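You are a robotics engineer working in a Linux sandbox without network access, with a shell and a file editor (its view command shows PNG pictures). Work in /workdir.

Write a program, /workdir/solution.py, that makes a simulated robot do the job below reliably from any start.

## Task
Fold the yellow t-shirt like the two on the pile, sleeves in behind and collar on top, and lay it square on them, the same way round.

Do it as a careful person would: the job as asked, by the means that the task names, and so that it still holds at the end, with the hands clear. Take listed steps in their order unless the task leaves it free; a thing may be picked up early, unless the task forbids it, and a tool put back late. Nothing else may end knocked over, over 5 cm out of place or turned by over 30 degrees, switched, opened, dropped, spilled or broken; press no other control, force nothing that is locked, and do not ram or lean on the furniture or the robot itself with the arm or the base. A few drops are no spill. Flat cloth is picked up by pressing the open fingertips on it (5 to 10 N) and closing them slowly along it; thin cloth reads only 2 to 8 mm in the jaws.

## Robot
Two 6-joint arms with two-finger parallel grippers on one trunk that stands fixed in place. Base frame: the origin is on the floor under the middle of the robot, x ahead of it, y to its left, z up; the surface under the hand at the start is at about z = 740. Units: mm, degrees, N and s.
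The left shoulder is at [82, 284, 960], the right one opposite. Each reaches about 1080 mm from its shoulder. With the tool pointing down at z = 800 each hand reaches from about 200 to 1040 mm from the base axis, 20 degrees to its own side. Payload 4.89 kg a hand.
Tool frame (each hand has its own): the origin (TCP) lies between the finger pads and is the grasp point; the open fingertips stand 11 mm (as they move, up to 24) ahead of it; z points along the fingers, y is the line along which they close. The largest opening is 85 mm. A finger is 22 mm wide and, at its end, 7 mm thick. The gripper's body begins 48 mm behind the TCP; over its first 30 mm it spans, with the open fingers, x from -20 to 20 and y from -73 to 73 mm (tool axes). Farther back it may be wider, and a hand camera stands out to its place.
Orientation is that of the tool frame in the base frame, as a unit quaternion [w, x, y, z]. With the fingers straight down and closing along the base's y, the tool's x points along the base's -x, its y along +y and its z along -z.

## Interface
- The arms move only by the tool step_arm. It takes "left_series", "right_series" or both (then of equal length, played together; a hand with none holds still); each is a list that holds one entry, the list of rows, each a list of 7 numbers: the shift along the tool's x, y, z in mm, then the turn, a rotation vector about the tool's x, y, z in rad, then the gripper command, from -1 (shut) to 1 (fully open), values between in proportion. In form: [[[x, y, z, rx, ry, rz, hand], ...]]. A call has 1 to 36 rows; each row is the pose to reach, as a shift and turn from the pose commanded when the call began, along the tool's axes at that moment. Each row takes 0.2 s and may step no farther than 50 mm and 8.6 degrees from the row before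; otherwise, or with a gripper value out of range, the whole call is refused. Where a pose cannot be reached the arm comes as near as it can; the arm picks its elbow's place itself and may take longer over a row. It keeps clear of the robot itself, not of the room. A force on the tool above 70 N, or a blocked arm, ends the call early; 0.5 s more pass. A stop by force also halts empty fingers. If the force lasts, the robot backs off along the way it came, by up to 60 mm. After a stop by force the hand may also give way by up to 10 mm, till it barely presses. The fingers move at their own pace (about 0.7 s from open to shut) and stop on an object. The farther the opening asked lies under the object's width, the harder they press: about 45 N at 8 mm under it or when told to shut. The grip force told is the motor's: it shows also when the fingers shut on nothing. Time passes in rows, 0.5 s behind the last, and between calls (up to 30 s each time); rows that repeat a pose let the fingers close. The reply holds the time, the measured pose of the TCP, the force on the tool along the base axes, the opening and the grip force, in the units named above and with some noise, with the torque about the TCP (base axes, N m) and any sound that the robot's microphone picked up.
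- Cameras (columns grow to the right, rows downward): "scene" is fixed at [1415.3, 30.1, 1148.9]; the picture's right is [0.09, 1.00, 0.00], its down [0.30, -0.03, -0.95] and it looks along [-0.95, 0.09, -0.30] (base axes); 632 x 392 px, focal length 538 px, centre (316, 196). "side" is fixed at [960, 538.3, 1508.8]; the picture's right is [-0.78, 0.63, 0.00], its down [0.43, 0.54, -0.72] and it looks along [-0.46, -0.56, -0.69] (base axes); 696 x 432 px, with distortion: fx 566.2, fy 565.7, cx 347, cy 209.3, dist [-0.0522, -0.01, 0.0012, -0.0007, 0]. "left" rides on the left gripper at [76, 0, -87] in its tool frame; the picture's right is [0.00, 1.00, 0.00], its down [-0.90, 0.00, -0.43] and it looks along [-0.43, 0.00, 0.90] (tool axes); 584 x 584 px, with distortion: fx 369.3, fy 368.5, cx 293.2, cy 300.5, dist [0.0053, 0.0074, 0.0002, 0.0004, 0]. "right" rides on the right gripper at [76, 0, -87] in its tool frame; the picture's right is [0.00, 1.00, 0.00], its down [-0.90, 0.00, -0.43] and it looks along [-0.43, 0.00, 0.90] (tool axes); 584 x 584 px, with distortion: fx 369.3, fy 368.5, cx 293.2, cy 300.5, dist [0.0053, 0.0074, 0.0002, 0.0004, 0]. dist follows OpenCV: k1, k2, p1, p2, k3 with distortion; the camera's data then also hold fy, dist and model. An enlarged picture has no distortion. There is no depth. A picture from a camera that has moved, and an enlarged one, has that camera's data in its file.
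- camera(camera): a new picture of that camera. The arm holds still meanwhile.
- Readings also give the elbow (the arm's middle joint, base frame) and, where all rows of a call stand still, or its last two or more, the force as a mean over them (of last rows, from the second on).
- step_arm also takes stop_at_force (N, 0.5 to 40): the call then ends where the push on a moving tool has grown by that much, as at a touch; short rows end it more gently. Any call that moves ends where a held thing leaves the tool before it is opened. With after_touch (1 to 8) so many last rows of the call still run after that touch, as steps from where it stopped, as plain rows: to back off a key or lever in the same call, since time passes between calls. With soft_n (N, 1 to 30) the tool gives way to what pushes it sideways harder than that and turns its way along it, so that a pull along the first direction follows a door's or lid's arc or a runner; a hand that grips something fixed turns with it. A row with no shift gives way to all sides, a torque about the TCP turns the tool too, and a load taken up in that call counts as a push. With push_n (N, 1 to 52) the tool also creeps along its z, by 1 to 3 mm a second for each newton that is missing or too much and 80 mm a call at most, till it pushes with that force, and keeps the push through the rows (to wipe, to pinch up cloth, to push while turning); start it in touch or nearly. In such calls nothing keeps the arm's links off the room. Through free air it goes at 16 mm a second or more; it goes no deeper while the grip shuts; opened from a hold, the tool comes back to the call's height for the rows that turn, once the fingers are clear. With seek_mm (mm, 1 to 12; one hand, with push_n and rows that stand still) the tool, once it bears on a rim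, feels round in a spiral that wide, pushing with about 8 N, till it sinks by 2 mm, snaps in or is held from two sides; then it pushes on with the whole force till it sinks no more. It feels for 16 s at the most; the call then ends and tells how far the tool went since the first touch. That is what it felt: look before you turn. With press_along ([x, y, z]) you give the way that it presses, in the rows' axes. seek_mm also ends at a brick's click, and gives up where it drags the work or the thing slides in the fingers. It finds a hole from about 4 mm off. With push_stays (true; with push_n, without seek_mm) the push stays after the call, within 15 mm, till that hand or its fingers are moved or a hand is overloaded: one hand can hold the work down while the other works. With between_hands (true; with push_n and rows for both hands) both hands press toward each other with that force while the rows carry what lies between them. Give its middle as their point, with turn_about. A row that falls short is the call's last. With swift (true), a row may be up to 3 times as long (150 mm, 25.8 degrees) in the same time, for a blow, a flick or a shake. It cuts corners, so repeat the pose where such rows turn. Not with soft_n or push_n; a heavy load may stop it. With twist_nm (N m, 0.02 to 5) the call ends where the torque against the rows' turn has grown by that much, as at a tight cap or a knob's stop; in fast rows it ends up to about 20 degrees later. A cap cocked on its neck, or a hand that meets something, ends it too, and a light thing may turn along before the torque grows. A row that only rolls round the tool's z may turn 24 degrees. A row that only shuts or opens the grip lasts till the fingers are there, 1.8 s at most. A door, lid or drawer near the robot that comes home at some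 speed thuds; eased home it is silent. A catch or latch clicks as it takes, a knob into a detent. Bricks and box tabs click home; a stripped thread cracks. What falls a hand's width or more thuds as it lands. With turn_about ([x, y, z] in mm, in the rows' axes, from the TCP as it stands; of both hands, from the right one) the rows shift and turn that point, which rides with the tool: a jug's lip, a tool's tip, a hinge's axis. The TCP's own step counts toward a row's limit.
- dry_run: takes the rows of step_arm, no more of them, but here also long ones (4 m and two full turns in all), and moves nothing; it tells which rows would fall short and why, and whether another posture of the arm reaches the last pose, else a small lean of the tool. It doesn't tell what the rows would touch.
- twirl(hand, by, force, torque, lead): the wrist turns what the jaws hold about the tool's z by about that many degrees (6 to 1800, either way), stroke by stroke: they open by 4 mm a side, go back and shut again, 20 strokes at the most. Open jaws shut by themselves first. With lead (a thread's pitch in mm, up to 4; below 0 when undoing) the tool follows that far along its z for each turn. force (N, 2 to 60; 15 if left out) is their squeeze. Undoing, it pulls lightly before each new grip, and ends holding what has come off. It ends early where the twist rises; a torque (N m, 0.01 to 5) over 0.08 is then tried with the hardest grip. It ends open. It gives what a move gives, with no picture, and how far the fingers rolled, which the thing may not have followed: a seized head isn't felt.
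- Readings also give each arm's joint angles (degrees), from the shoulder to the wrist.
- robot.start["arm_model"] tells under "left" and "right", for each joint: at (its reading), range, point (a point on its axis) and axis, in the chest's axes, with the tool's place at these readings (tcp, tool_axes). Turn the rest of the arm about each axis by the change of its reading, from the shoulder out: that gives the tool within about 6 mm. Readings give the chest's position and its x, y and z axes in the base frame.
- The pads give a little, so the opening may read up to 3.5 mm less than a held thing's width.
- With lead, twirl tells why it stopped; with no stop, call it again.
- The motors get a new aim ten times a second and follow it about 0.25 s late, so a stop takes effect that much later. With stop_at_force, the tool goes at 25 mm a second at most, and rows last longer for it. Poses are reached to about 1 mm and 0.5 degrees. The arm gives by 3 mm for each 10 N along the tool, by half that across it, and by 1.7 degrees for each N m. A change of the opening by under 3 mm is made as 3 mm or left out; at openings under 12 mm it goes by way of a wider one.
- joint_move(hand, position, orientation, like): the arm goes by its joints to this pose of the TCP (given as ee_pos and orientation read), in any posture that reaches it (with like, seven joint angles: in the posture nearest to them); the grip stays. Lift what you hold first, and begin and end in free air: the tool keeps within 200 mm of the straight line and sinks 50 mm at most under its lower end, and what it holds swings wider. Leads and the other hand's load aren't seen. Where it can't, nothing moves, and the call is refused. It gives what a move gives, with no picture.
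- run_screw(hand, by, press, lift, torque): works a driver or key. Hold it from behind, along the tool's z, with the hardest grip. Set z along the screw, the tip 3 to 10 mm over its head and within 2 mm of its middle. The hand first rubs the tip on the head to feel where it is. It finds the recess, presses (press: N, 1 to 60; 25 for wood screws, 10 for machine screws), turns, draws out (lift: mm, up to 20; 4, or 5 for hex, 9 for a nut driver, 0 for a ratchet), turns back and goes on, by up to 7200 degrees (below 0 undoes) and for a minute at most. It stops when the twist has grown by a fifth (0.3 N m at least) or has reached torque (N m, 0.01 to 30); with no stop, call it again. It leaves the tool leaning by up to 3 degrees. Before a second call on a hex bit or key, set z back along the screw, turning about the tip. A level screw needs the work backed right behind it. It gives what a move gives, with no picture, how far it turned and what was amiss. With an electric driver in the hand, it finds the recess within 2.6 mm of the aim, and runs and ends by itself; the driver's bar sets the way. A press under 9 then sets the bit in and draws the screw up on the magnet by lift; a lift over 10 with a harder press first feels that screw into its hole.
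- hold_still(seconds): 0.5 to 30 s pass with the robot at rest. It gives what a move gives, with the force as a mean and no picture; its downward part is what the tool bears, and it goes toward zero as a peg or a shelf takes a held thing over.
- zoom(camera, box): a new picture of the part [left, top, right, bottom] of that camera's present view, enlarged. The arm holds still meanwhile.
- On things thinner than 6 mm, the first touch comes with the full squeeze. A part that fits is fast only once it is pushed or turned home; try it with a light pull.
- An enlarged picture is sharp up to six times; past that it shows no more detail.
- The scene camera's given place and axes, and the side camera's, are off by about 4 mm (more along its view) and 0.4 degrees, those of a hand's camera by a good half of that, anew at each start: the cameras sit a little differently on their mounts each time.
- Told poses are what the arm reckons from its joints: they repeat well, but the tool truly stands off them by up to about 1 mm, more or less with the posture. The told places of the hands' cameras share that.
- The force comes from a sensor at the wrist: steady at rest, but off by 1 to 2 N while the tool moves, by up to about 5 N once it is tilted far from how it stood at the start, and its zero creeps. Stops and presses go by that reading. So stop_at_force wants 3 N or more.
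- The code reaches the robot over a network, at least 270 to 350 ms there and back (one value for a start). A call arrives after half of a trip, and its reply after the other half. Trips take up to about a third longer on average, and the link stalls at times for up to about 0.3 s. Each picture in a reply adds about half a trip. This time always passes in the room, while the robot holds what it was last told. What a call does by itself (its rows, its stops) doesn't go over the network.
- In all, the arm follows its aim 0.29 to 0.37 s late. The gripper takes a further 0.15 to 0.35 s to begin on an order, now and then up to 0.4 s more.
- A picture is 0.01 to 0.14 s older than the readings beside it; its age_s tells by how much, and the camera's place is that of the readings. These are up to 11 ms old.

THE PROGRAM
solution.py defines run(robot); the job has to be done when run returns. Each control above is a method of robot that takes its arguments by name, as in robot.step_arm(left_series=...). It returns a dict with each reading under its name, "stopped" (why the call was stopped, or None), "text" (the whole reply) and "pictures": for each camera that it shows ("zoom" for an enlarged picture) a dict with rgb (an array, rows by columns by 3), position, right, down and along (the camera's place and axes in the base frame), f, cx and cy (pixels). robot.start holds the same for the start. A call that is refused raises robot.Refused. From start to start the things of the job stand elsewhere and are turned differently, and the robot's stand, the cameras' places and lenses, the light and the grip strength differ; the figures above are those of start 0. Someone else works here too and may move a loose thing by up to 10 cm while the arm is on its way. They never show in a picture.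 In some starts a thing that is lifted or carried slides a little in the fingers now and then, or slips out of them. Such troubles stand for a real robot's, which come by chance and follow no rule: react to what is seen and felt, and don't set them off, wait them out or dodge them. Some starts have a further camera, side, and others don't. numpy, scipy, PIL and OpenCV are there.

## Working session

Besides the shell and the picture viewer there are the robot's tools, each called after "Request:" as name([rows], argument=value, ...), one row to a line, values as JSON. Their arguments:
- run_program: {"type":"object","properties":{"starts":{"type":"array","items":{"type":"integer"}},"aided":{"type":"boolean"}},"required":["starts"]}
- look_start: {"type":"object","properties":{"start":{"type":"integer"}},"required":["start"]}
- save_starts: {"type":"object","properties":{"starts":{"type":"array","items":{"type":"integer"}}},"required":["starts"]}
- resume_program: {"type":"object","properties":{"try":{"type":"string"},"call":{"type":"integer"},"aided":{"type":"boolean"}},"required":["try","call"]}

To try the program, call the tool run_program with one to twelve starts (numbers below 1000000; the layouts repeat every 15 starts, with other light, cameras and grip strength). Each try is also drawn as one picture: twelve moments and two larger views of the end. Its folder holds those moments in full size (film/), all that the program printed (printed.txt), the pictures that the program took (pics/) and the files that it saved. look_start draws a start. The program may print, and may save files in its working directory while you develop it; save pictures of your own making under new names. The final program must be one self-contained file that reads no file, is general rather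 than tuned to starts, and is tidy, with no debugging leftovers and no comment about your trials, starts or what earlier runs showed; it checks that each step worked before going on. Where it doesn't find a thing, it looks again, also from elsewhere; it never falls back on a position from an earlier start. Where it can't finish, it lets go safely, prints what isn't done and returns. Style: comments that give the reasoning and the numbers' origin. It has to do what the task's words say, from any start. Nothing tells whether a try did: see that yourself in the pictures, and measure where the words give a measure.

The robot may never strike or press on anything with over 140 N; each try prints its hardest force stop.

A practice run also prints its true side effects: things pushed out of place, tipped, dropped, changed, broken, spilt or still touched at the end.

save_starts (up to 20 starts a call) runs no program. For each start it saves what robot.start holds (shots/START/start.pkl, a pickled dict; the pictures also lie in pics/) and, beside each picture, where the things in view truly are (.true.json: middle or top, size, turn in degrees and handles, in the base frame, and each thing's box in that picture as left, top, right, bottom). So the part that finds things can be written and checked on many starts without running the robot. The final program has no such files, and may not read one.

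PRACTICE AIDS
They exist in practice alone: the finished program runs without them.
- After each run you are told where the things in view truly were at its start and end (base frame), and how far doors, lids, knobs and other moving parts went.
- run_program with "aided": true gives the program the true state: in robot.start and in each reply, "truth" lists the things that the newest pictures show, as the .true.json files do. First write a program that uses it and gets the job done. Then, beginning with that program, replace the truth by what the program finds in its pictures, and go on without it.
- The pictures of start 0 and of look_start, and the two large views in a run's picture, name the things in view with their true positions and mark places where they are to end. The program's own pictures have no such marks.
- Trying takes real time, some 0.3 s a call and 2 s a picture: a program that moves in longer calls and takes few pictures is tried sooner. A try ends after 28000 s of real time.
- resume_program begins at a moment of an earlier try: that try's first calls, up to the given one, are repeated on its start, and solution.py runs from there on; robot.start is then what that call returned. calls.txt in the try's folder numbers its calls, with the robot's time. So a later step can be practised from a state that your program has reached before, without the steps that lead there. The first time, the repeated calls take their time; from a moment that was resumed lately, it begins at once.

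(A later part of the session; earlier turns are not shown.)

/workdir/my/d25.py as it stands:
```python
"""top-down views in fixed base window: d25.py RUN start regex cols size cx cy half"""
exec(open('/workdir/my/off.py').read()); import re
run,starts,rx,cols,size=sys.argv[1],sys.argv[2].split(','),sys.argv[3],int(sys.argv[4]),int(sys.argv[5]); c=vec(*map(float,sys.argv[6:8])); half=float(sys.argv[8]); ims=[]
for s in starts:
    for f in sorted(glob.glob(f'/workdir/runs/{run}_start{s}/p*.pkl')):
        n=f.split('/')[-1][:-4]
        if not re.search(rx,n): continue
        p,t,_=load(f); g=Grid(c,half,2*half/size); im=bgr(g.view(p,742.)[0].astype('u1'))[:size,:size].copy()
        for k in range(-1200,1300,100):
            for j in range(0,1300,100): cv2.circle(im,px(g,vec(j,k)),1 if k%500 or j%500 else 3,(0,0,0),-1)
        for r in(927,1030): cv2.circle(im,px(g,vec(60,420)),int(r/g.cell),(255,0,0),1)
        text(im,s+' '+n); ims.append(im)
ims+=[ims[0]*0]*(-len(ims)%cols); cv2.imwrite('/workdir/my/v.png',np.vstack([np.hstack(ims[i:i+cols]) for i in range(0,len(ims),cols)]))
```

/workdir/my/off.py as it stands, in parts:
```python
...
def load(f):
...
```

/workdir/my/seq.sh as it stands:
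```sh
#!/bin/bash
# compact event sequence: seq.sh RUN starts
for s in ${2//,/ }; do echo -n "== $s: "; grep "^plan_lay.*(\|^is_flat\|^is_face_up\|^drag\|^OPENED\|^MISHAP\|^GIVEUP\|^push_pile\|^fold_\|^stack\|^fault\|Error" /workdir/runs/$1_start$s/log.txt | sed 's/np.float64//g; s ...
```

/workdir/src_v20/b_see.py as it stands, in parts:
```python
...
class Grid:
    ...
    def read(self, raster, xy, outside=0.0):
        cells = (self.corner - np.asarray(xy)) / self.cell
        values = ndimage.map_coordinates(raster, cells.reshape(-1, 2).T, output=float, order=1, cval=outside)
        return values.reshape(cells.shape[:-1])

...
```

```bash
cd /workdir; cat src/a_geom.py; cat src/b_see.py
```

```text
import collections
import contextlib
import functools
import itertools

import cv2
import numpy as np
from scipy import ndimage, optimize
from scipy.spatial.transform import Rotation

HANDS = ("left", "right")
UP = np.array([0.0, 0.0, 1.0])
TOOL_DOWN = np.diag([-1.0, 1.0, -1.0])       # fingers down, closing along the base's y
CAMERA = np.array([76.0, 0.0, -87.0])        # a hand's camera, in its tool frame
CAMERA_LEAN = 25.6                           # degrees from the tool's z to that camera's axis
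WIDE = 85.0                                  # the largest opening
TABLE = 740.0                                # the table top, as the task gives it; it is felt later
# The robot stops the axis of each of these parts so far from an arm's thick links, and from its beam.
ARM_BERTH = {"gripper": 132, "camera": 115, "flange": 168, "wrist": 152}
BEAM_BERTH = {"gripper": 105, "camera": 85, "flange": 110, "wrist": 110}
MARGIN = 6.0                                 # mm kept from every limit: the arm model's own error


class Mishap(Exception):
    """A step went wrong, but the job can go on from a new look."""


class GiveUp(Exception):
    """The job can't go on; the text says why."""


# ---------------------------------------------------------------- geometry

def vec(*values):
    return np.array(values, float)


def norm(v):
    return np.linalg.norm(v, axis=-1)


def unit(v):
    return v / (norm(v) + 1e-9)


def dot(a, b):
    return (a * b).sum(-1)


def lift(xy, z):
    return vec(xy[0], xy[1], z)


def way(degrees):
    return vec(np.cos(np.radians(degrees)), np.sin(np.radians(degrees)))


def bearing(v):
    return np.degrees(np.arctan2(v[1], v[0]))


def left_of(v):
    return vec(-v[1], v[0])


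def wrap(degrees):
    return (degrees + 180) % 360 - 180


def turn(axis, degrees):
    """Rotation matrix about an axis; a stack of them for an array of angles."""
    return Rotation.from_rotvec(np.multiply.outer(np.radians(degrees), axis)).as_matrix()


def tip_ahead(opening):
    """How far the fingertips stand ahead of the TCP. They swing on 57 mm links, from 11 mm
    when open to 24 mm when shut."""
    return np.sqrt(57.0 ** 2 - (opening / 2 - 6) ** 2) - 32.8


def gap(a0, a1, b0, b1):
    """Distance between the segments a0-a1 and b0-b1 (also for arrays of segments)."""
    da, db, off = a1 - a0, b1 - b0, a0 - b0
    aa, bb, ab = dot(da, da) + 1e-9, dot(db, db) + 1e-9, dot(da, db)
    ao, bo = dot(da, off), dot(db, off)
    s = np.clip((ab * bo - ao * bb) / (aa * bb - ab * ab + 1e-9), 0, 1)
    t = np.clip((ab * s + bo) / bb, 0, 1)
    s = np.clip((ab * t - ao) / aa, 0, 1)
    return norm(off + da * s[..., None] - db * t[..., None])


class Arm:
    """One arm's kinematics in closed form, elbow up, with the lengths of robot.start's model."""

    def __init__(self, model, chest):
        points, axes = np.array(model["point"]), np.array(model["axis"])
        normal = axes[1]
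        upper, fore = points[3] - points[1], points[4] - points[3]
        self.base = chest + points[0]
        self.upper = norm(upper - normal * (upper @ normal))
        self.fore = norm(fore - normal * (fore @ normal))
        step = (points[6] - points[5]) @ axes[5]
        wrist = points[5] + axes[5] * step
        self.wrist_link = abs(step)
        self.hand_link = norm(np.array(model["tcp"]) - wrist)
        self.offset = (wrist - points[0]) @ normal

    def solve(self, pos, rot):
        """The links as (end, end, radius), and the mm to spare before a joint's limit."""
        wrist = pos - self.hand_link * rot[..., 2]
        out = wrist - self.base
        radius = norm(out[..., :2])
        head = np.arctan2(out[..., 1], out[..., 0]) - np.arcsin(np.clip(self.offset / radius, -1, 1))
        ahead = np.stack([np.cos(head), np.sin(head), 0 * head], -1)
        aside = np.cross(UP, ahead)
        link = np.cross(rot[..., 2], aside)
        link /= norm(link)[..., None] + 1e-9
        bend = wrist - self.wrist_link * link
        fore_end = bend - self.offset * aside
        level, up = dot(fore_end - self.base, ahead), (fore_end - self.base)[..., 2]
        span = np.hypot(level, up)
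        rise = np.arctan2(up, level) + np.arccos(np.clip(
            (self.upper ** 2 + span ** 2 - self.fore ** 2) / (2 * self.upper * span), -1, 1))
        elbow = self.base + self.upper * (ahead * np.cos(rise)[..., None] + UP * np.sin(rise)[..., None])
        roll = np.degrees(np.arctan2(dot(rot[..., 1], link), -dot(rot[..., 0], link)))
        base, shoulder = self.base + 0 * wrist, self.base + self.offset * aside
        flange, camera = pos - 130 * rot[..., 2], pos + rot @ CAMERA
        links = {"foot": (base - 162 * UP, base, 80), "shoulder": (base, shoulder, 80),
                 "upper": (shoulder, elbow + self.offset * aside, 80), "fore": (elbow, fore_end, 65),
                 "bend": (fore_end, bend, 55), "wrist": (bend, wrist, 58), "flange": (wrist, flange, 60),
                 "gripper": (flange, pos - 25 * rot[..., 2], 48), "camera": (camera, camera, 30)}
        # Short of a straight elbow, of a wrist over the first axis, of an upper arm leant far
        # back and of the last joint's 175 degrees; a degree counts as 3 mm.
        spare = np.min([self.upper + self.fore - 10 - span, span - 160, radius - 150,
                        3 * (138 - np.degrees(rise)), 3 * (168 - abs(roll))], 0)
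        return links, spare

    def spare(self, pos, rot):
        """Mm to spare at this pose; below 0 the arm would stop short of it."""
        links, spare = self.solve(pos, rot)
        # The front edge of the beam that carries both arms.
        beam = [vec(self.base[0] + 60, y, self.base[2] - 192) + 0 * pos for y in (-600, 600)]
        for part, berth in BEAM_BERTH.items():
            spare = np.minimum(spare, gap(*links[part][:2], *beam) - berth)
        return np.minimum(spare, hand_to_arm(links, links))


def hand_to_arm(hand, arm):
    """Mm to spare between one arm's hand and wrist and the thick links of the same or the other arm."""
    return np.min([gap(*hand[part][:2], *arm[link][:2]) - berth
                   for part, berth in ARM_BERTH.items() for link in ("foot", "shoulder", "upper")], 0)


def between_arms(first, second):
    """Mm to spare between two arms' links."""
    return np.min([gap(a0, a1, b0, b1) - ra - rb for a0, a1, ra in first.values() for b0, b1, rb in second.values()]
                  + [hand_to_arm(first, second) - MARGIN, hand_to_arm(second, first) - MARGIN], 0)


# ---------------------------------------------------------------- pictures

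def project(picture, points):
    """Pixel column and row of points in the base frame; far off the picture if out of view."""
    ray = points - picture["position"]
    depth = ray @ picture["along"]
    x, y = ray @ picture["right"] / np.maximum(depth, 1), ray @ picture["down"] / np.maximum(depth, 1)
    r2 = x * x + y * y
    if picture.get("dist") is not None:
        k1, k2, p1, p2, k3 = picture["dist"]
        gain = 1 + r2 * (k1 + r2 * (k2 + r2 * k3))
        x, y = (x * gain + 2 * p1 * x * y + p2 * (r2 + 2 * x * x),
                y * gain + p1 * (r2 + 2 * y * y) + 2 * p2 * x * y)
    column = np.where((depth < 1) | (r2 > 1.6), -1e4, picture["cx"] + picture["f"] * x)
    return column, picture["cy"] + picture.get("fy", picture["f"]) * y


def disc(radius):
    size = 2 * int(round(radius)) + 1
    return cv2.getStructuringElement(cv2.MORPH_ELLIPSE, (size, size))


def morph(mask, operation, radius):
    return cv2.morphologyEx(mask.astype(np.uint8), operation, disc(radius)) > 0


def largest(mask):
    labels, count = ndimage.label(mask)
    return labels == 1 + np.argmax(np.bincount(labels.ravel())[1:]) if count else mask


def is_yellow(rgb):
    """Yellow has much more of both red and green than of blue. Grey things in warm light come up
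    to 25 levels; glare leaves the shirt only 45, but is brighter than they are."""
    warm = np.minimum(rgb[..., 0], rgb[..., 1])
    least = np.interp(warm, (0, 120, 215, 245), (5, 36, 40, 28))
    return (warm - rgb[..., 2] > least) & (rgb[..., 0] > 0.93 * rgb[..., 1])


def is_red(rgb):
    """Red, with green and blue about level: that leaves out wood and the shirt's orange print."""
    red, green, blue = np.moveaxis(rgb, -1, 0)
    return (red > 1.3 * np.maximum(green, blue) + 10) & (green - blue < 0.17 * red)


def greenness(rgb):
    """Levels of green over a mix of red and blue that a warm or cold cast leaves alone: 20 to 40
    on the table, also in glare, and under 8 on a grey floor."""
    return rgb[..., 1] - 0.6 * rgb[..., 0] - 0.4 * rgb[..., 2]


class Grid:
    """A level raster, seen from above with the base's x up and its y to the left."""

    def __init__(self, centre, half, cell):
        self.cell = cell
        self.corner = np.asarray(centre[:2]) + half
        self.shape = tuple(np.ceil(2 * (half + np.zeros(2)) / cell).astype(int))
        self.xy = self.place(np.stack(np.indices(self.shape), -1))

    def place(self, cells):
        return self.corner - np.asarray(cells) * self.cell

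    def read(self, raster, xy, outside=0.0):
        cells = (self.corner - np.asarray(xy)) / self.cell
        values = ndimage.map_coordinates(raster, cells.reshape(-1, 2).T, output=float, order=1, cval=outside)
        return values.reshape(cells.shape[:-1])

    def view(self, picture, z):
        """The picture thrown on this raster at height z, and where it shows that level."""
        column, row = project(picture, np.dstack([self.xy, np.full(self.shape, z)]))
        maps = column.astype(np.float32), row.astype(np.float32)
        rgb = cv2.remap(picture["rgb"].astype(np.float32), *maps, cv2.INTER_LINEAR)
        return rgb, cv2.remap(picture["clear"], *maps, cv2.INTER_NEAREST) > 0

    def depth(self, mask):
        """Signed distance to the mask's edge in mm, above 0 inside."""
        inside = cv2.distanceTransform(np.pad(mask, 1).astype(np.uint8), cv2.DIST_L2, 5)[1:-1, 1:-1]
        outside = cv2.distanceTransform((~mask).astype(np.uint8), cv2.DIST_L2, 5)
        return self.cell * np.where(mask, inside - 0.5, 0.5 - outside)

    def outline(self, mask, step=2.0):
        """The mask's outer edge, anticlockwise from above, as points `step` mm apart."""
        found = cv2.findContours(mask.astype(np.uint8), cv2.RETR_EXTERNAL, cv2.CHAIN_APPROX_NONE)[0]
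        line = self.place(max(found, key=len)[:, 0, ::-1])
        line = ndimage.gaussian_filter1d(line, 1.2, axis=0, mode="wrap")
        if np.sum(line[:, 0] * np.roll(line[:, 1], -1) - line[:, 1] * np.roll(line[:, 0], -1)) < 0:
            line = line[::-1]
        line = np.vstack([line, line[:1]])
        run = np.r_[0, np.cumsum(norm(np.diff(line, axis=0)))]
        return np.stack([np.interp(np.arange(0, run[-1], step), run, line[:, k]) for k in (0, 1)], 1)


def clear_of_robot(picture, pos, rot, opening, other_links):
    """The pixels of a hand's picture that neither its own fingers nor the other arm cover."""
    clear = np.ones(picture["rgb"].shape[:2], np.uint8)
    half = opening / 2

    def blank(points):
        column, row = project({**picture, "dist": None}, points)
        pixels = np.stack([column, row], 1)[column > -9e3]
        if len(pixels) > 2:
            cv2.fillConvexPoly(clear, cv2.convexHull(pixels.astype(np.int32)), 0)

    # Each finger's pad and its links, and the palm, as boxes in the tool frame with 3 mm to spare.
    boxes = [((-22, 22), (-40, 40), (-75, -44))]
    for side in (-1, 1):
        boxes.append(((-14, 14), (side * (half - 3), side * (half + 13)), (-30, tip_ahead(opening) + 3)))
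        boxes.append(((-17, 19), (side * (half - 12), side * (half + 34)), (-60, tip_ahead(opening) - 36)))
    for box in boxes:
        blank(pos + np.array(list(itertools.product(*box))) @ rot.T)
    ball = np.array([unit(vec(*v)) for v in itertools.product((-1, 0, 1), repeat=3)])
    for start, end, radius in other_links.values():
        for first, second in itertools.pairwise(np.linspace(start, end, 6)):
            blank(np.vstack([first + ball * (radius + 25), second + ball * (radius + 25)]))
    return clear


def fit_line(points):
    """A point on the best line, its way (first point to last) and the points' RMS distance."""
    middle = points.mean(0)
    along = np.linalg.svd(points - middle, full_matrices=False)[2][0]
    along = along * np.sign(along @ (points[-1] - points[0]) + 1e-9)
    return middle, along, float(np.std((points - middle) @ left_of(along)))


class Frame:
    """A garment's own axes: u across it to the left, v along it towards the collar."""

    def __init__(self, origin, axis):
        self.origin, self.axis, self.across = np.asarray(origin, float), unit(axis), left_of(unit(axis))

    def at(self, u, v):
        return self.origin + np.multiply.outer(u, self.across) + np.multiply.outer(v, self.axis)

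    def place(self, uv):
        return self.origin + uv @ np.array([self.across, self.axis])

    def own(self, xy):
        return (xy - self.origin) @ self.across, (xy - self.origin) @ self.axis


class Grip:
    """A place to pinch: the fingers come down around xy and close along `across`, while their
    middle moves by `shift` that way."""

    def __init__(self, xy, across, opening, shift=0.0, merit=0.0):
        self.xy, self.across, self.opening, self.shift, self.merit = xy, unit(across), opening, shift, merit
        self.end = xy + shift * self.across

    def reversed(self):
        """The same grip with the fingers' places swapped."""
        return Grip(self.xy, -self.across, self.opening, -self.shift, self.merit)

    def fingers(self):
        return self.xy + np.outer((-1, 1), self.across) * (self.opening / 2 + 4)


def edge_grip(edge, inward, bite, outside=12.0):
    """One finger pins the cloth `bite` mm inside its edge and stays there, so that nothing is
    dragged; the other comes along the table from outside and turns the edge up against it."""
    opening = bite + outside
    return Grip(edge + (bite - opening / 2) * inward, inward, opening, shift=opening / 2)


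class Cloth:
    """The yellow shirt's outline at height z: what no picture shows to be anything else."""

    def __init__(self, grid, pictures, z):
        views = [grid.view(picture, z) for picture in pictures]
        self.grid, self.picture, (self.rgb, seen) = grid, pictures[0], views[0]
        yellow = np.all([is_yellow(rgb) | ~shown for rgb, shown in views], 0) & seen
        self.mask = ndimage.binary_fill_holes(largest(morph(yellow, cv2.MORPH_OPEN, 1)))
        self.area = self.mask.sum() * grid.cell ** 2
        # Even a tight heap covers a hand's breadth squared.
        self.found = self.area > 100 ** 2
        if self.found:
            self.centre = grid.xy[self.mask].mean(0)
            self.edge = grid.outline(self.mask)
            self.depth = grid.depth(self.mask)
            rim = morph(self.mask, cv2.MORPH_DILATE, 2) & ~self.mask
            self.whole = (rim & ~seen).sum() < 10 and not (self.mask[[0, -1]].any() or self.mask[:, [0, -1]].any())

    def inside(self, xy):
        return self.grid.read(self.depth, xy, -99.0)

    def stretch(self, start, end):
        """The outline between two of its point numbers, going anticlockwise."""
        return self.edge[np.arange(start, start + (end - start) % len(self.edge) + 1) % len(self.edge)]

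    def joins(self, first, second):
        """Whether the outline keeps within 40 mm of the straight line between two places on the cloth."""
        start, end = (norm(self.edge - xy).argmin() for xy in (first, second))
        part = min(self.stretch(start, end), self.stretch(end, start), key=len)
        aside = (part - first) @ left_of(unit(second - first))
        return abs(aside).max() < 40 and fit_line(part)[2] < 5

    def corners(self, arm=36.0, sharper=128.0):
        """Point numbers of the outline's outward corners, as measured over `arm` mm to each side."""
        steps = int(arm / 2)
        before, after = self.edge - np.roll(self.edge, steps, 0), np.roll(self.edge, -steps, 0) - self.edge
        bend = np.degrees(np.arctan2(before[:, 0] * after[:, 1] - before[:, 1] * after[:, 0], dot(before, after)))
        peak = bend == ndimage.maximum_filter1d(bend, 2 * steps + 1, mode="wrap")
        return np.flatnonzero(peak & (bend > 180 - sharper))

    def ends(self, usable):
        """Grips on the parts that stick out, with more merit the narrower they are. Each is as near
        its part's tip as is `usable`, for the tip may hang over the table's edge."""
        before, after = np.roll(self.edge, 33, 0), np.roll(self.edge, -33, 0)
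        out = self.edge - (before + after) / 2
        convex = out[:, 0] * (after - before)[:, 1] > out[:, 1] * (after - before)[:, 0]
        # 66 mm along the outline to each side: 0 on a straight edge, 0.3 at a square corner and
        # 0.6 at the end of a sleeve.
        narrow = ndimage.gaussian_filter1d(np.where(convex, 1 - norm(after - before) / 132, 0), 2, mode="wrap")
        grips = []
        for k in np.flatnonzero((narrow == ndimage.maximum_filter1d(narrow, 41, mode="wrap")) & (narrow > 0.08)):
            for depth, twist in itertools.product((22, 32, 42, 54, 66), (90, 65, 115)):
                xy, across = self.edge[k] - depth * unit(out[k]), way(bearing(-out[k]) + twist)
                # Where the cloth goes on, it may be another part's: that finger stays close.
                runs = vec(self.run(xy, across), self.run(xy, -across))
                to_left, to_right = np.where(runs < 30, runs, 16)
                grip = Grip(xy + across * (to_left - to_right) / 2, across,
                            max(to_left + to_right + 16, 48), merit=narrow[k])
                if usable(grip):
                    grips.append(grip)
                    break
        return grips

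    def run(self, start, direction):
        """How far the cloth goes on unbroken from a point along a direction."""
        return float(np.argmin(self.inside(start + np.outer(np.arange(600.0), direction)) > 0))

    def reach(self, start, direction):
        """How far the cloth goes from a point along a direction; 0 if there is none that way."""
        run = np.arange(0, 600.0)
        on = np.flatnonzero(self.inside(start + np.outer(run, direction)) > 0)
        return float(run[on[-1]]) if len(on) else 0.0

    def sides(self, frame, heights):
        """How far the cloth reaches from a frame's axis at these v: to the left, and to the right."""
        return np.array([[self.reach(frame.at(0, v), side * frame.across) for v in heights] for side in (1, -1)])

    def follow(self, frame, u, v):
        """The frame moved so that its points (u, v) lie on this outline, and the mean mm left."""
        def moved(change):
            return Frame(frame.origin + change[:2], way(bearing(frame.axis) + change[2]))

        fits = [optimize.least_squares(lambda change: self.inside(moved(change).at(u, v)), (x, y, 0.0),
                                       loss="soft_l1", f_scale=2, x_scale=(4, 4, 1))
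                for x, y in itertools.product((0.1, -70, 70), repeat=2)]
        best = min(fits, key=lambda fit: abs(fit.fun).mean() + 0.01 * norm(fit.x))
        return moved(best.x), abs(best.fun).mean()

    def oblong(self, axis):
        """The frame in the middle of a folded shirt, square to its sides, and its width and length."""
        frame = Frame(self.centre, axis)
        for _ in range(2):
            heights = np.linspace(-0.36, 0.3, 12) * np.ptp(frame.own(self.edge)[1])
            left, right = self.sides(frame, heights)
            middle, along, _ = fit_line(frame.at((left - right) / 2, heights))
            frame = Frame(middle, along)
        fold = -np.median([self.run(frame.at(u, 0), -frame.axis) for u in range(-60, 61, 30)])
        end = frame.own(self.edge)[1].max()
        return Frame(frame.at(0, (fold + end) / 2), frame.axis), np.median(left + right), end - fold

    def creases(self, zone):
        """The area of the dark lines in a zone, in square mm. A crease's shadow is a tenth darker than
        the cloth on both sides of it; the red channel doesn't show the orange print."""
        light = np.log(cv2.GaussianBlur(self.rgb[..., 0], (0, 0), 1.5 / self.grid.cell) + 1)
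        lines = cv2.morphologyEx(light, cv2.MORPH_BLACKHAT, disc(9 / self.grid.cell))
        return (zone & (self.depth > 12) & (lines > 0.1)).sum() * self.grid.cell ** 2

    def shows_print(self, xy):
        """Whether the front's print, an orange disc 40 mm wide, shows within 50 mm of xy. Its hue is
        redder than that of the cloth all round it, by 0.12 even in glare, where a fold makes 0.03
        at the most; and it has as much red as the cloth, which a shadow has not."""
        red, green, blue = np.moveaxis(self.rgb, -1, 0)
        near = (norm(self.grid.xy - xy) < 50) & (self.depth > 25)

        def spot_and_ring(values):
            spot = cv2.GaussianBlur(values, (0, 0), 6 / self.grid.cell)
            steps = [34 / self.grid.cell * way(angle) for angle in range(0, 360, 45)]
            return spot, np.array([ndimage.shift(spot, step, order=0, mode="nearest") for step in steps])

        hue, hues = spot_and_ring((red - green) / (np.maximum(red - blue, 0) + 20))
        light, lights = spot_and_ring(red)
        return bool((near & (hue > np.sort(hues, 0)[-2] + 0.065) & (light > 0.9 * np.median(lights, 0))).any())


class Hem:
    """A straight edge between two square corners, with the side seams that run up from them."""

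    def __init__(self, cloth, start, end):
        edge = cloth.stretch(start, end)
        self.line = fit_line(edge[8:-8])
        # The outline runs anticlockwise: down the left seam, along the hem and up the right seam.
        self.seams = {1: fit_line(cloth.stretch(start - 75, start - 10)[::-1]),
                      -1: fit_line(cloth.stretch(end + 10, end + 75))}
        self.corner = {1: edge[0], -1: edge[-1]}
        axis = unit(self.seams[1][1] + self.seams[-1][1])
        self.frame = Frame((edge[0] + edge[-1]) / 2, axis)
        self.width = (self.seams[1][0] - self.seams[-1][0]) @ self.frame.across
        splay = abs(wrap(bearing(self.seams[1][1]) - bearing(self.seams[-1][1])))
        skew = abs(wrap(bearing(axis) - bearing(left_of(self.line[1]))))
        crooked = self.line[2] + self.seams[1][2] + self.seams[-1][2]
        # About 1 for a shirt that lies open, and over 3 for the chance edges of a heap.
        self.fault = splay / 15 + skew / 15 + crooked / 7


def find_hem(cloth, least, most):
    """The pair of corners between `least` and `most` mm apart that looks most like a hem, if any does."""
    hems = []
    for start, end in itertools.permutations(cloth.corners(), 2):
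        chord = norm(cloth.edge[start] - cloth.edge[end])
        if least < chord < most and 2 * len(cloth.stretch(start, end)) < 1.25 * chord:
            hems.append(Hem(cloth, start, end))
    return min((hem for hem in hems if hem.fault < 2.6), key=lambda hem: hem.fault, default=None)


class Pile:
    """The top shirt of the pile: its middle, its size and the way to its collar."""

    def __init__(self, grid, picture, top):
        rgb, seen = grid.view(picture, top - 6)      # its rounded rim makes the outline
        mask = ndimage.binary_fill_holes(largest(morph(is_red(rgb) & seen, cv2.MORPH_OPEN, 2)))
        self.found = mask.sum() * grid.cell ** 2 > 120 ** 2
        if not self.found:
            return
        self.top = top
        self.whole = not (morph(mask, cv2.MORPH_DILATE, 3) & ~seen).any()
        middle, size, angle = cv2.minAreaRect(grid.outline(mask).astype(np.float32))
        self.width, self.length = sorted(size)
        frame = Frame(middle, way(angle + (0 if size[0] > size[1] else 90)))
        # The neckband's seams are the only dark lines well inside the outline.
        light = rgb.sum(-1)
        lines = np.clip(cv2.GaussianBlur(light, (0, 0), 8 / grid.cell) - cv2.GaussianBlur(light, (0, 0), 1), 4, None)
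        u, v = frame.own(grid.xy)
        band = (grid.depth(mask) > 10) & (abs(u) < self.width / 3) & (abs(v) > self.length / 5)
        self.contrast = lines[band & (v > 0)].mean() / lines[band & (v < 0)].mean()
        self.frame = Frame(middle, frame.axis * (1 if self.contrast > 1 else -1))

    def distance(self, xy):
        """Mm outside the pile; the shirt underneath may stand out by 12."""
        u, v = self.frame.own(xy)
        du, dv = abs(u) - self.width / 2 - 12, abs(v) - self.length / 2 - 12
        return np.hypot(np.maximum(du, 0), np.maximum(dv, 0)) + np.minimum(np.maximum(du, dv), 0)
```

```bash
cd /workdir; ls shots/6 shots/6/pics shots/21/pics shots/1/pics; python - <<'EOF'
import pickle,numpy as np,cv2,glob,json
for s in (6,21,1,16):
    d=pickle.load(open(f'shots/{s}/start.pkl','rb'))
    print(s,{k:np.round(v,0).tolist() for k,v in d.items() if k in('left_ee_pos','right_ee_pos','left_elbow','right_elbow','left_joint angles','right_joint angles','chest position')},list(d['pictures']))
    print('  ',np.round(d['pictures']['scene']['position']),[ (t['name'],t.get('middle') or t.get('top'),t.get('turn')) for t in json.load(open(glob.glob(f'shots/{s}/pics/*scene.true.json')[0]))])
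ims=[]
for s in (6,21):
    d=pickle.load(open(f'shots/{s}/start.pkl','rb'))
    row=[cv2.resize(p['rgb'][...,::-1],(int(p['rgb'].shape[1]*430/p['rgb'].shape[0]),430)) for p in d['pictures'].values()]
    r=np.hstack(row); ims.append(r)
w=max(i.shape[1] for i in ims); cv2.imwrite('my/v.png',np.vstack([np.pad(i,((0,0),(0,w-i.shape[1]),(0,0))) for i in ims]))
EOF
```

```text
shots/1/pics:
000_left.json
000_left.png
000_left.true.json
000_right.json
000_right.png
000_right.true.json
000_scene.json
000_scene.png
000_scene.true.json
000_side.json
000_side.png
000_side.true.json

shots/21/pics:
000_left.json
000_left.png
000_left.true.json
000_right.json
000_right.png
000_right.true.json
000_scene.json
000_scene.png
000_scene.true.json
000_side.json
000_side.png
000_side.true.json

shots/6:
pics
start.pkl

shots/6/pics:
000_left.json
000_left.png
000_left.true.json
000_right.json
000_right.png
000_right.true.json
000_scene.json
000_scene.png
000_scene.true.json
000_side.json
000_side.png
000_side.true.json
6 {'left_ee_pos': [473.0, -26.0, 1106.0], 'left_joint angles': [34.0, 14.0, 0.0, 80.0, 94.0, 90.0, 34.0], 'left_elbow': [140.0, 356.0, 1373.0], 'right_ee_pos': [463.0, -531.0, 1018.0], 'right_joint angles': [-34.0, -11.0, 0.0, 118.0, 107.0, 90.0, -34.0], 'right_elbow': [-1.0, -370.0, 1378.0], 'chest position': [0.0, -0.0, 960.0]} ['scene', 'right', 'left', 'side']Traceback (most recent call last):
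  File "<stdin>", line 5, in <module>
TypeError: string indices must be integers, not 'str'
```

View /workdir/my/v.png

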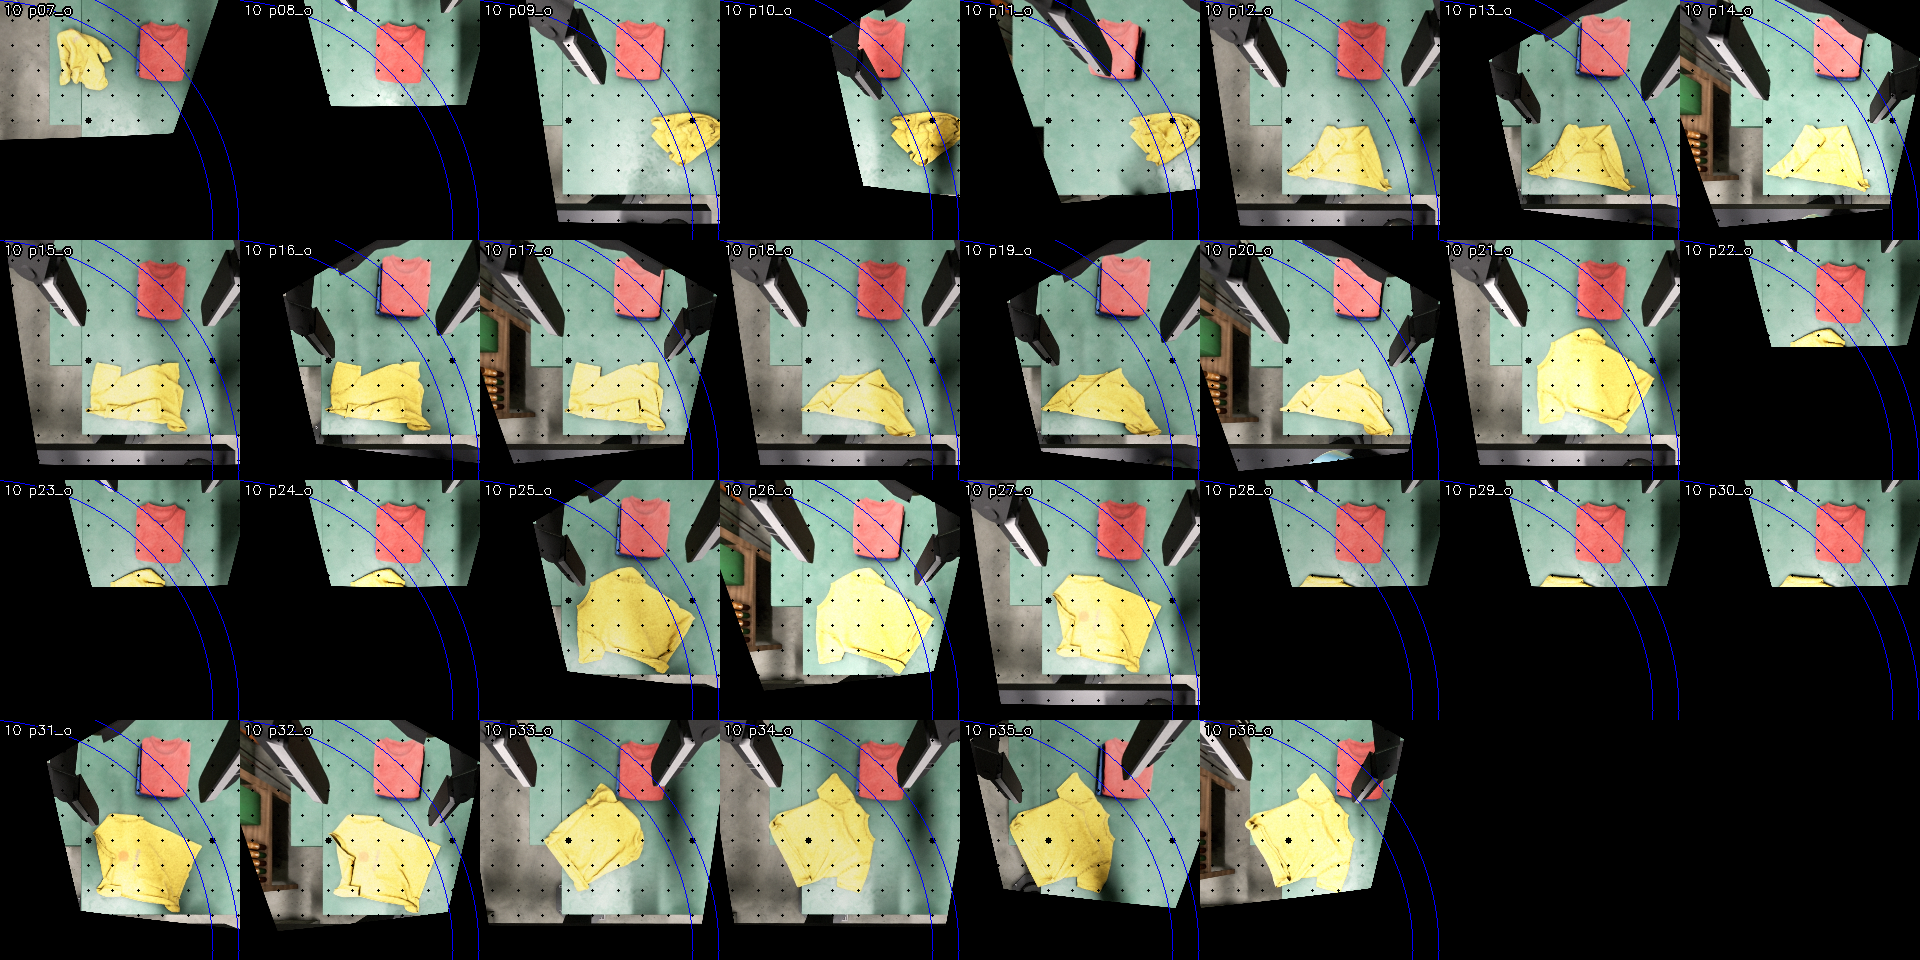

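```bash
cd /workdir; python - <<'EOF'
import pickle,numpy as np,cv2,glob,json
ims=[]
for s in (6,21,1):
    d=pickle.load(open(f'shots/{s}/start.pkl','rb'))
    print(s,{k:np.round(v,0).tolist() for k,v in d.items() if k in('left_ee_pos','right_ee_pos')},np.round(d['pictures']['scene']['position']))
    print('  ',open(glob.glob(f'shots/{s}/pics/*scene.true.json')[0]).read().replace('\n','').replace(' ','')[:700])
    row=[cv2.resize(p['rgb'][...,::-1],(int(p['rgb'].shape[1]*370/p['rgb'].shape[0]),370)) for p in d['pictures'].values()]
    r=np.hstack(row); ims.append(r)
w=max(i.shape[1] for i in ims); cv2.imwrite('my/v.png',np.vstack([np.pad(i,((0,0),(0,w-i.shape[1]),(0,0))) for i in ims]))
EOF
ls -d runs/*start6 runs/*start06 runs/*start21 2>/dev/null
```

```text
6 {'left_ee_pos': [473.0, -26.0, 1106.0], 'right_ee_pos': [463.0, -531.0, 1018.0]} [1091.  105. 1088.]
   {"time_s":0.0,"things":[{"name":"yellowt-shirt","centre":[599.0,-295.0,762.0],"corners":[[721.0,-216.0,742.0],[553.0,-203.0,745.0],[499.0,-357.0,760.0],[680.0,-425.0,746.0]],"top_z":809.0,"own_corners":[[636.0,-306.0,742.0],[650.0,-287.0,741.0],[600.0,-204.0,741.0],[691.0,-395.0,743.0]],"lies_open":0.27,"neck":[593.0,-345.0,741.0],"box":[103,275,307,392]},{"name":"foldedredt-shirt","centre":[560.0,-9.0,771.0],"size":[189.0,229.0,21.0],"yaw":93.0,"tilt":0,"foot_top_z":[761.0,782.0],"box":[359,318,554,392]},{"name":"foldedbluet-shirt","centre":[548.0,-15.0,750.0],"size":[189.0,229.0,21.0],"yaw":91.0,"tilt":0,"foot_top_z":[738.0,762.0]}]}
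21 {'left_ee_pos': [382.0, -66.0, 1105.0], 'right_ee_pos': [520.0, -617.0, 1052.0]} [ 870.  245. 1254.]
   {"time_s":0.0,"things":[{"name":"yellowt-shirt","centre":[599.0,-295.0,762.0],"corners":[[721.0,-216.0,742.0],[553.0,-203.0,745.0],[499.0,-357.0,760.0],[680.0,-425.0,746.0]],"top_z":809.0,"own_corners":[[636.0,-306.0,742.0],[650.0,-287.0,741.0],[600.0,-204.0,741.0],[691.0,-395.0,743.0]],"lies_open":0.27,"neck":[593.0,-345.0,741.0],"box":[126,265,293,392]},{"name":"foldedredt-shirt","centre":[560.0,-9.0,771.0],"size":[189.0,229.0,21.0],"yaw":93.0,"tilt":0,"foot_top_z":[761.0,782.0],"box":[333,357,445,392]},{"name":"foldedbluet-shirt","centre":[548.0,-15.0,750.0],"size":[189.0,229.0,21.0],"yaw":91.0,"tilt":0,"foot_top_z":[738.0,762.0]}]}
1 {'left_ee_pos': [474.0, -28.0, 1106.0], 'right_ee_pos': [436.0, -542.0, 1005.0]} [1338. -501. 1052.]
   {"time_s":0.0,"things":[{"name":"yellowt-shirt","centre":[752.0,-403.0,762.0],"corners":[[633.0,-488.0,742.0],[801.0,-492.0,745.0],[849.0,-336.0,760.0],[664.0,-277.0,746.0]],"top_z":809.0,"own_corners":[[714.0,-393.0,742.0],[701.0,-413.0,741.0],[755.0,-494.0,741.0],[654.0,-307.0,743.0]],"lies_open":0.27,"neck":[755.0,-353.0,742.0],"box":[183,308,379,392]},{"name":"foldedredt-shirt","centre":[778.0,-673.0,771.0],"size":[189.0,229.0,21.0],"yaw":-74.0,"tilt":0,"foot_top_z":[761.0,782.0],"box":[0,332,91,392]},{"name":"foldedbluet-shirt","centre":[788.0,-661.0,750.0],"size":[189.0,229.0,21.0],"yaw":-77.0,"tilt":0,"foot_top_z":[738.0,762.0]}]}
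runs/005_start6
runs/014_start6
runs/015_start6
runs/019_start6
runs/020_start21
runs/020_start6
runs/021_start6
```

View /workdir/my/v.png

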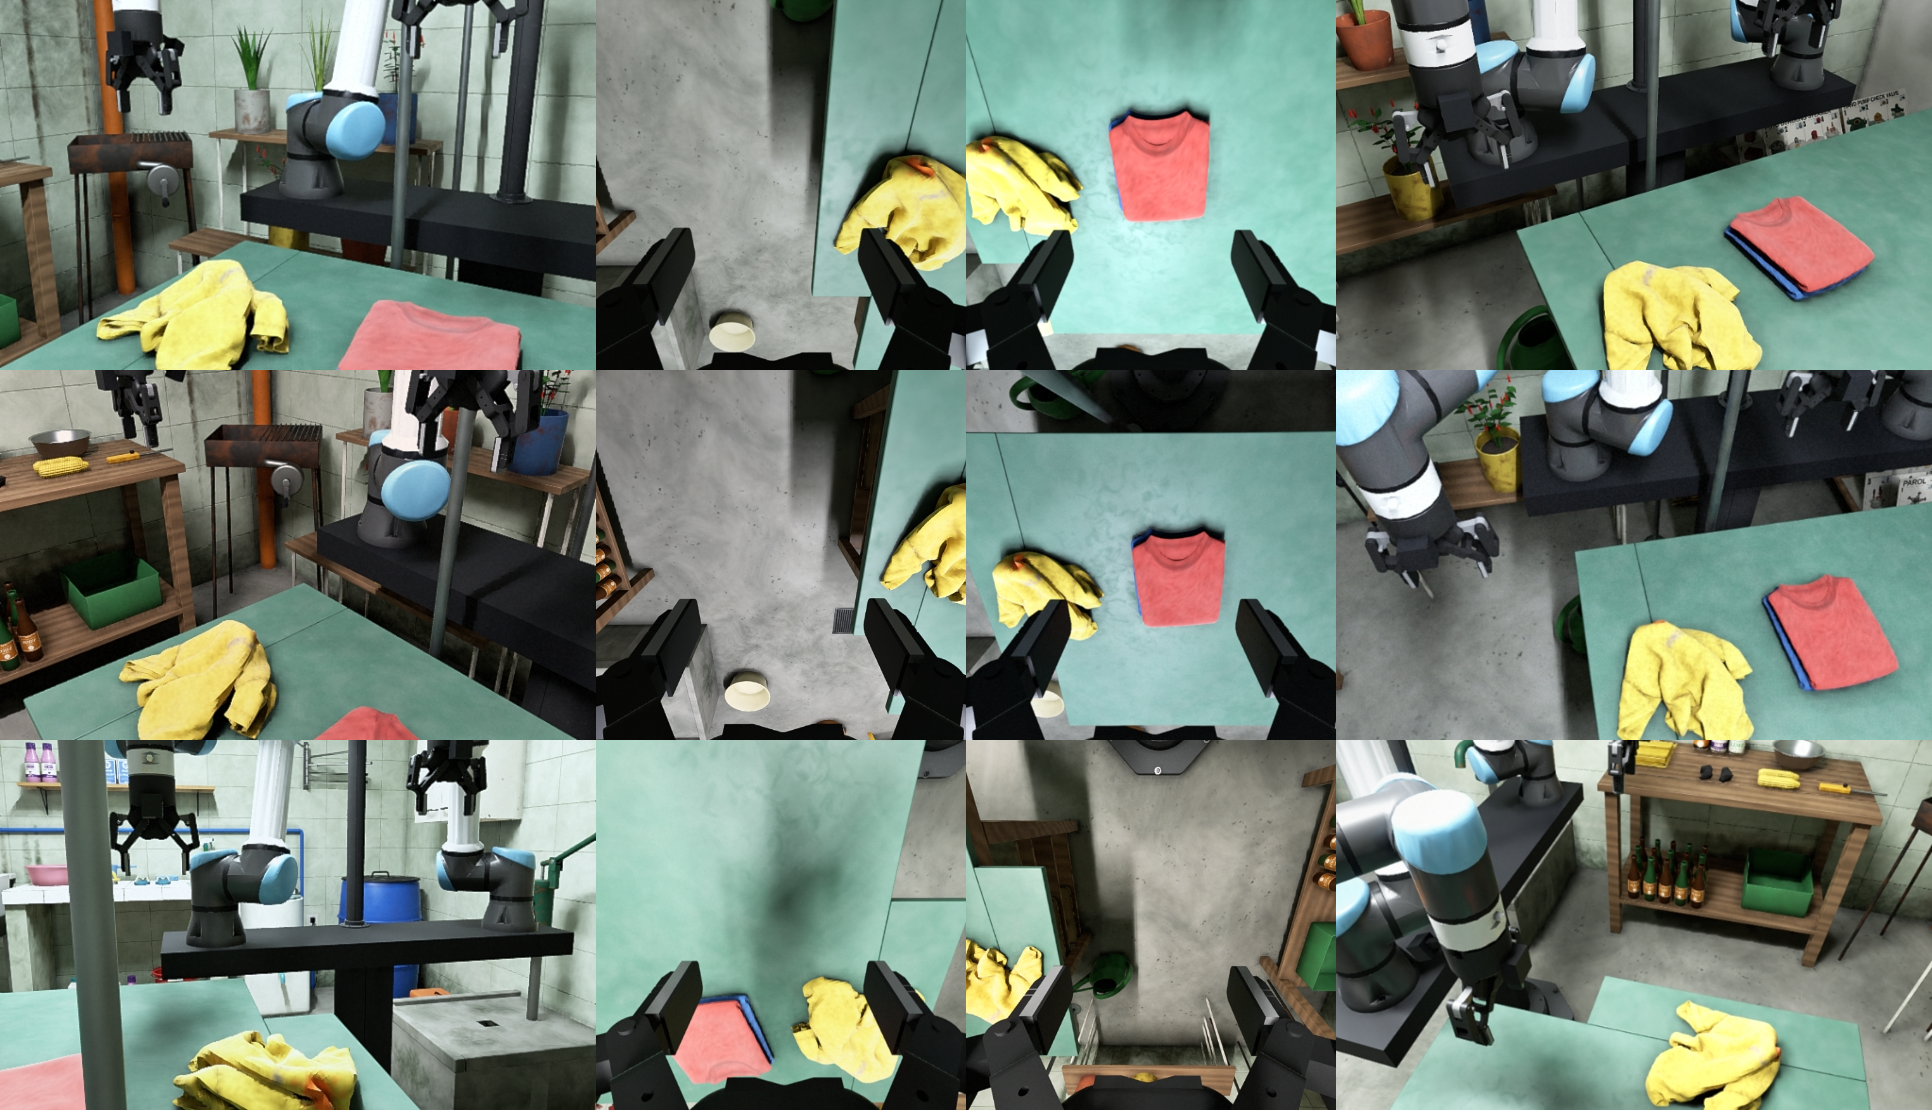

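```bash
cd /workdir; for r in 021_start6 020_start21 020_start6; do echo == $r; cat runs/$r/printed.txt | cut -c1-400 | tail -5; grep -v "^pic" runs/$r/log.txt | cut -c1-230 | head -14; done; my/seq.sh 022 76,91 | cut -c1-700
```

```text
== 021_start6
t=3.7 #1 real=3 | r14 [561, -423, 1058] F=[-1.0, -0.2, 2.7] w=85.1 
t=7.4 #4 real=3 | r5 [559, -422, 1258] F=[-1.7, 1.0, 2.6] w=85.1 
t=11.2 #7 real=2 | r4 [624, -423, 1108] F=[-1.2, 0.6, 3.0] w=85.1 
t=14.7 #10 real=1 | r4 [704, -352, 1208] F=[-1.2, 0.1, 3.2] w=85.1 
t=18.7 #13 real=2 | r6 [504, -417, 1018] F=[-0.2, 0.6, 2.4] w=85.1 
t=22.1 #16 real=1 | r3 [607, -411, 1021] F=[0.3, 0.7, 1.3] w=85.1 
== 020_start21
t=3.6 #1 real=3 | r14 [561, -423, 1058] F=[2.0, 3.1, 2.2] w=85.1 
MISHAP a pose is out of reach
Traceback (most recent call last):
  File "solution.py", line 1869, in run
    H.move({'right':[pose(xy,z,yaw,WIDE,lean*way(yaw))]}); H.settle(); H.picture('right')
    ~~~~~~^^^^^^^^^^^^^^^^^^^^^^^^^^^^^^^^^^^^^^^^^^^^^^^
  File "solution.py", line 662, in move
    raise Mishap("a pose is out of reach")
<run_path>.Mishap: a pose is out of reach

== 020_start6
t=3.8 #1 real=3 | r14 [560, -423, 1058] F=[-1.3, 0.7, 2.5] w=85.1 
MISHAP a pose is out of reach
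Traceback (most recent call last):
  File "solution.py", line 1869, in run
    H.move({'right':[pose(xy,z,yaw,WIDE,lean*way(yaw))]}); H.settle(); H.picture('right')
    ~~~~~~^^^^^^^^^^^^^^^^^^^^^^^^^^^^^^^^^^^^^^^^^^^^^^^
  File "solution.py", line 662, in move
    raise Mishap("a pose is out of reach")
<run_path>.Mishap: a pose is out of reach

== 76: E20(620,-580,-10) fF283 uN-5 H20(810,-370,20) fT414 uF-157 fold_sides [650.4, -453.7] -160.8 193.5 436.6 !the hem could not be f! drag E20(620,-580,-10) fF305 uN-9 H20(810,-370,20) fT392 uT-165 drag 
== 91: E20(630,-580,-10) drag E20(630,-580,-10) drag E20(630,-580,-10) drag E20(630,-580,-10) fF259 uN3 
```

```bash
cd /workdir; ls runs/022_start76 | grep pkl | tr '\n' ' '; python my/d25.py 022 76 'p(0[7-9]|[1234][0-9])_' 8 240 620 -520 480
```

```text
p01_s.pkl p02_s.pkl p03_s.pkl p04_s.pkl p05_s.pkl p06_s.pkl p07_o.pkl p08_o.pkl p09_o.pkl p10_o.pkl p11_o.pkl p12_f.pkl p13_f.pkl p14_f.pkl p15_f.pkl p16_o.pkl p17_o.pkl p18_o.pkl p19_o.pkl p20_o.pkl p21_o.pkl p22_o.pkl p23_o.pkl p24_o.pkl p25_o.pkl p26_o.pkl p27_o.pkl p28_o.pkl p29_o.pkl p30_o.pkl p31_o.pkl p32_o.pkl p33_o.pkl p34_o.pkl p35_o.pkl p36_o.pkl p37_o.pkl p38_o.pkl p39_o.pkl 
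```

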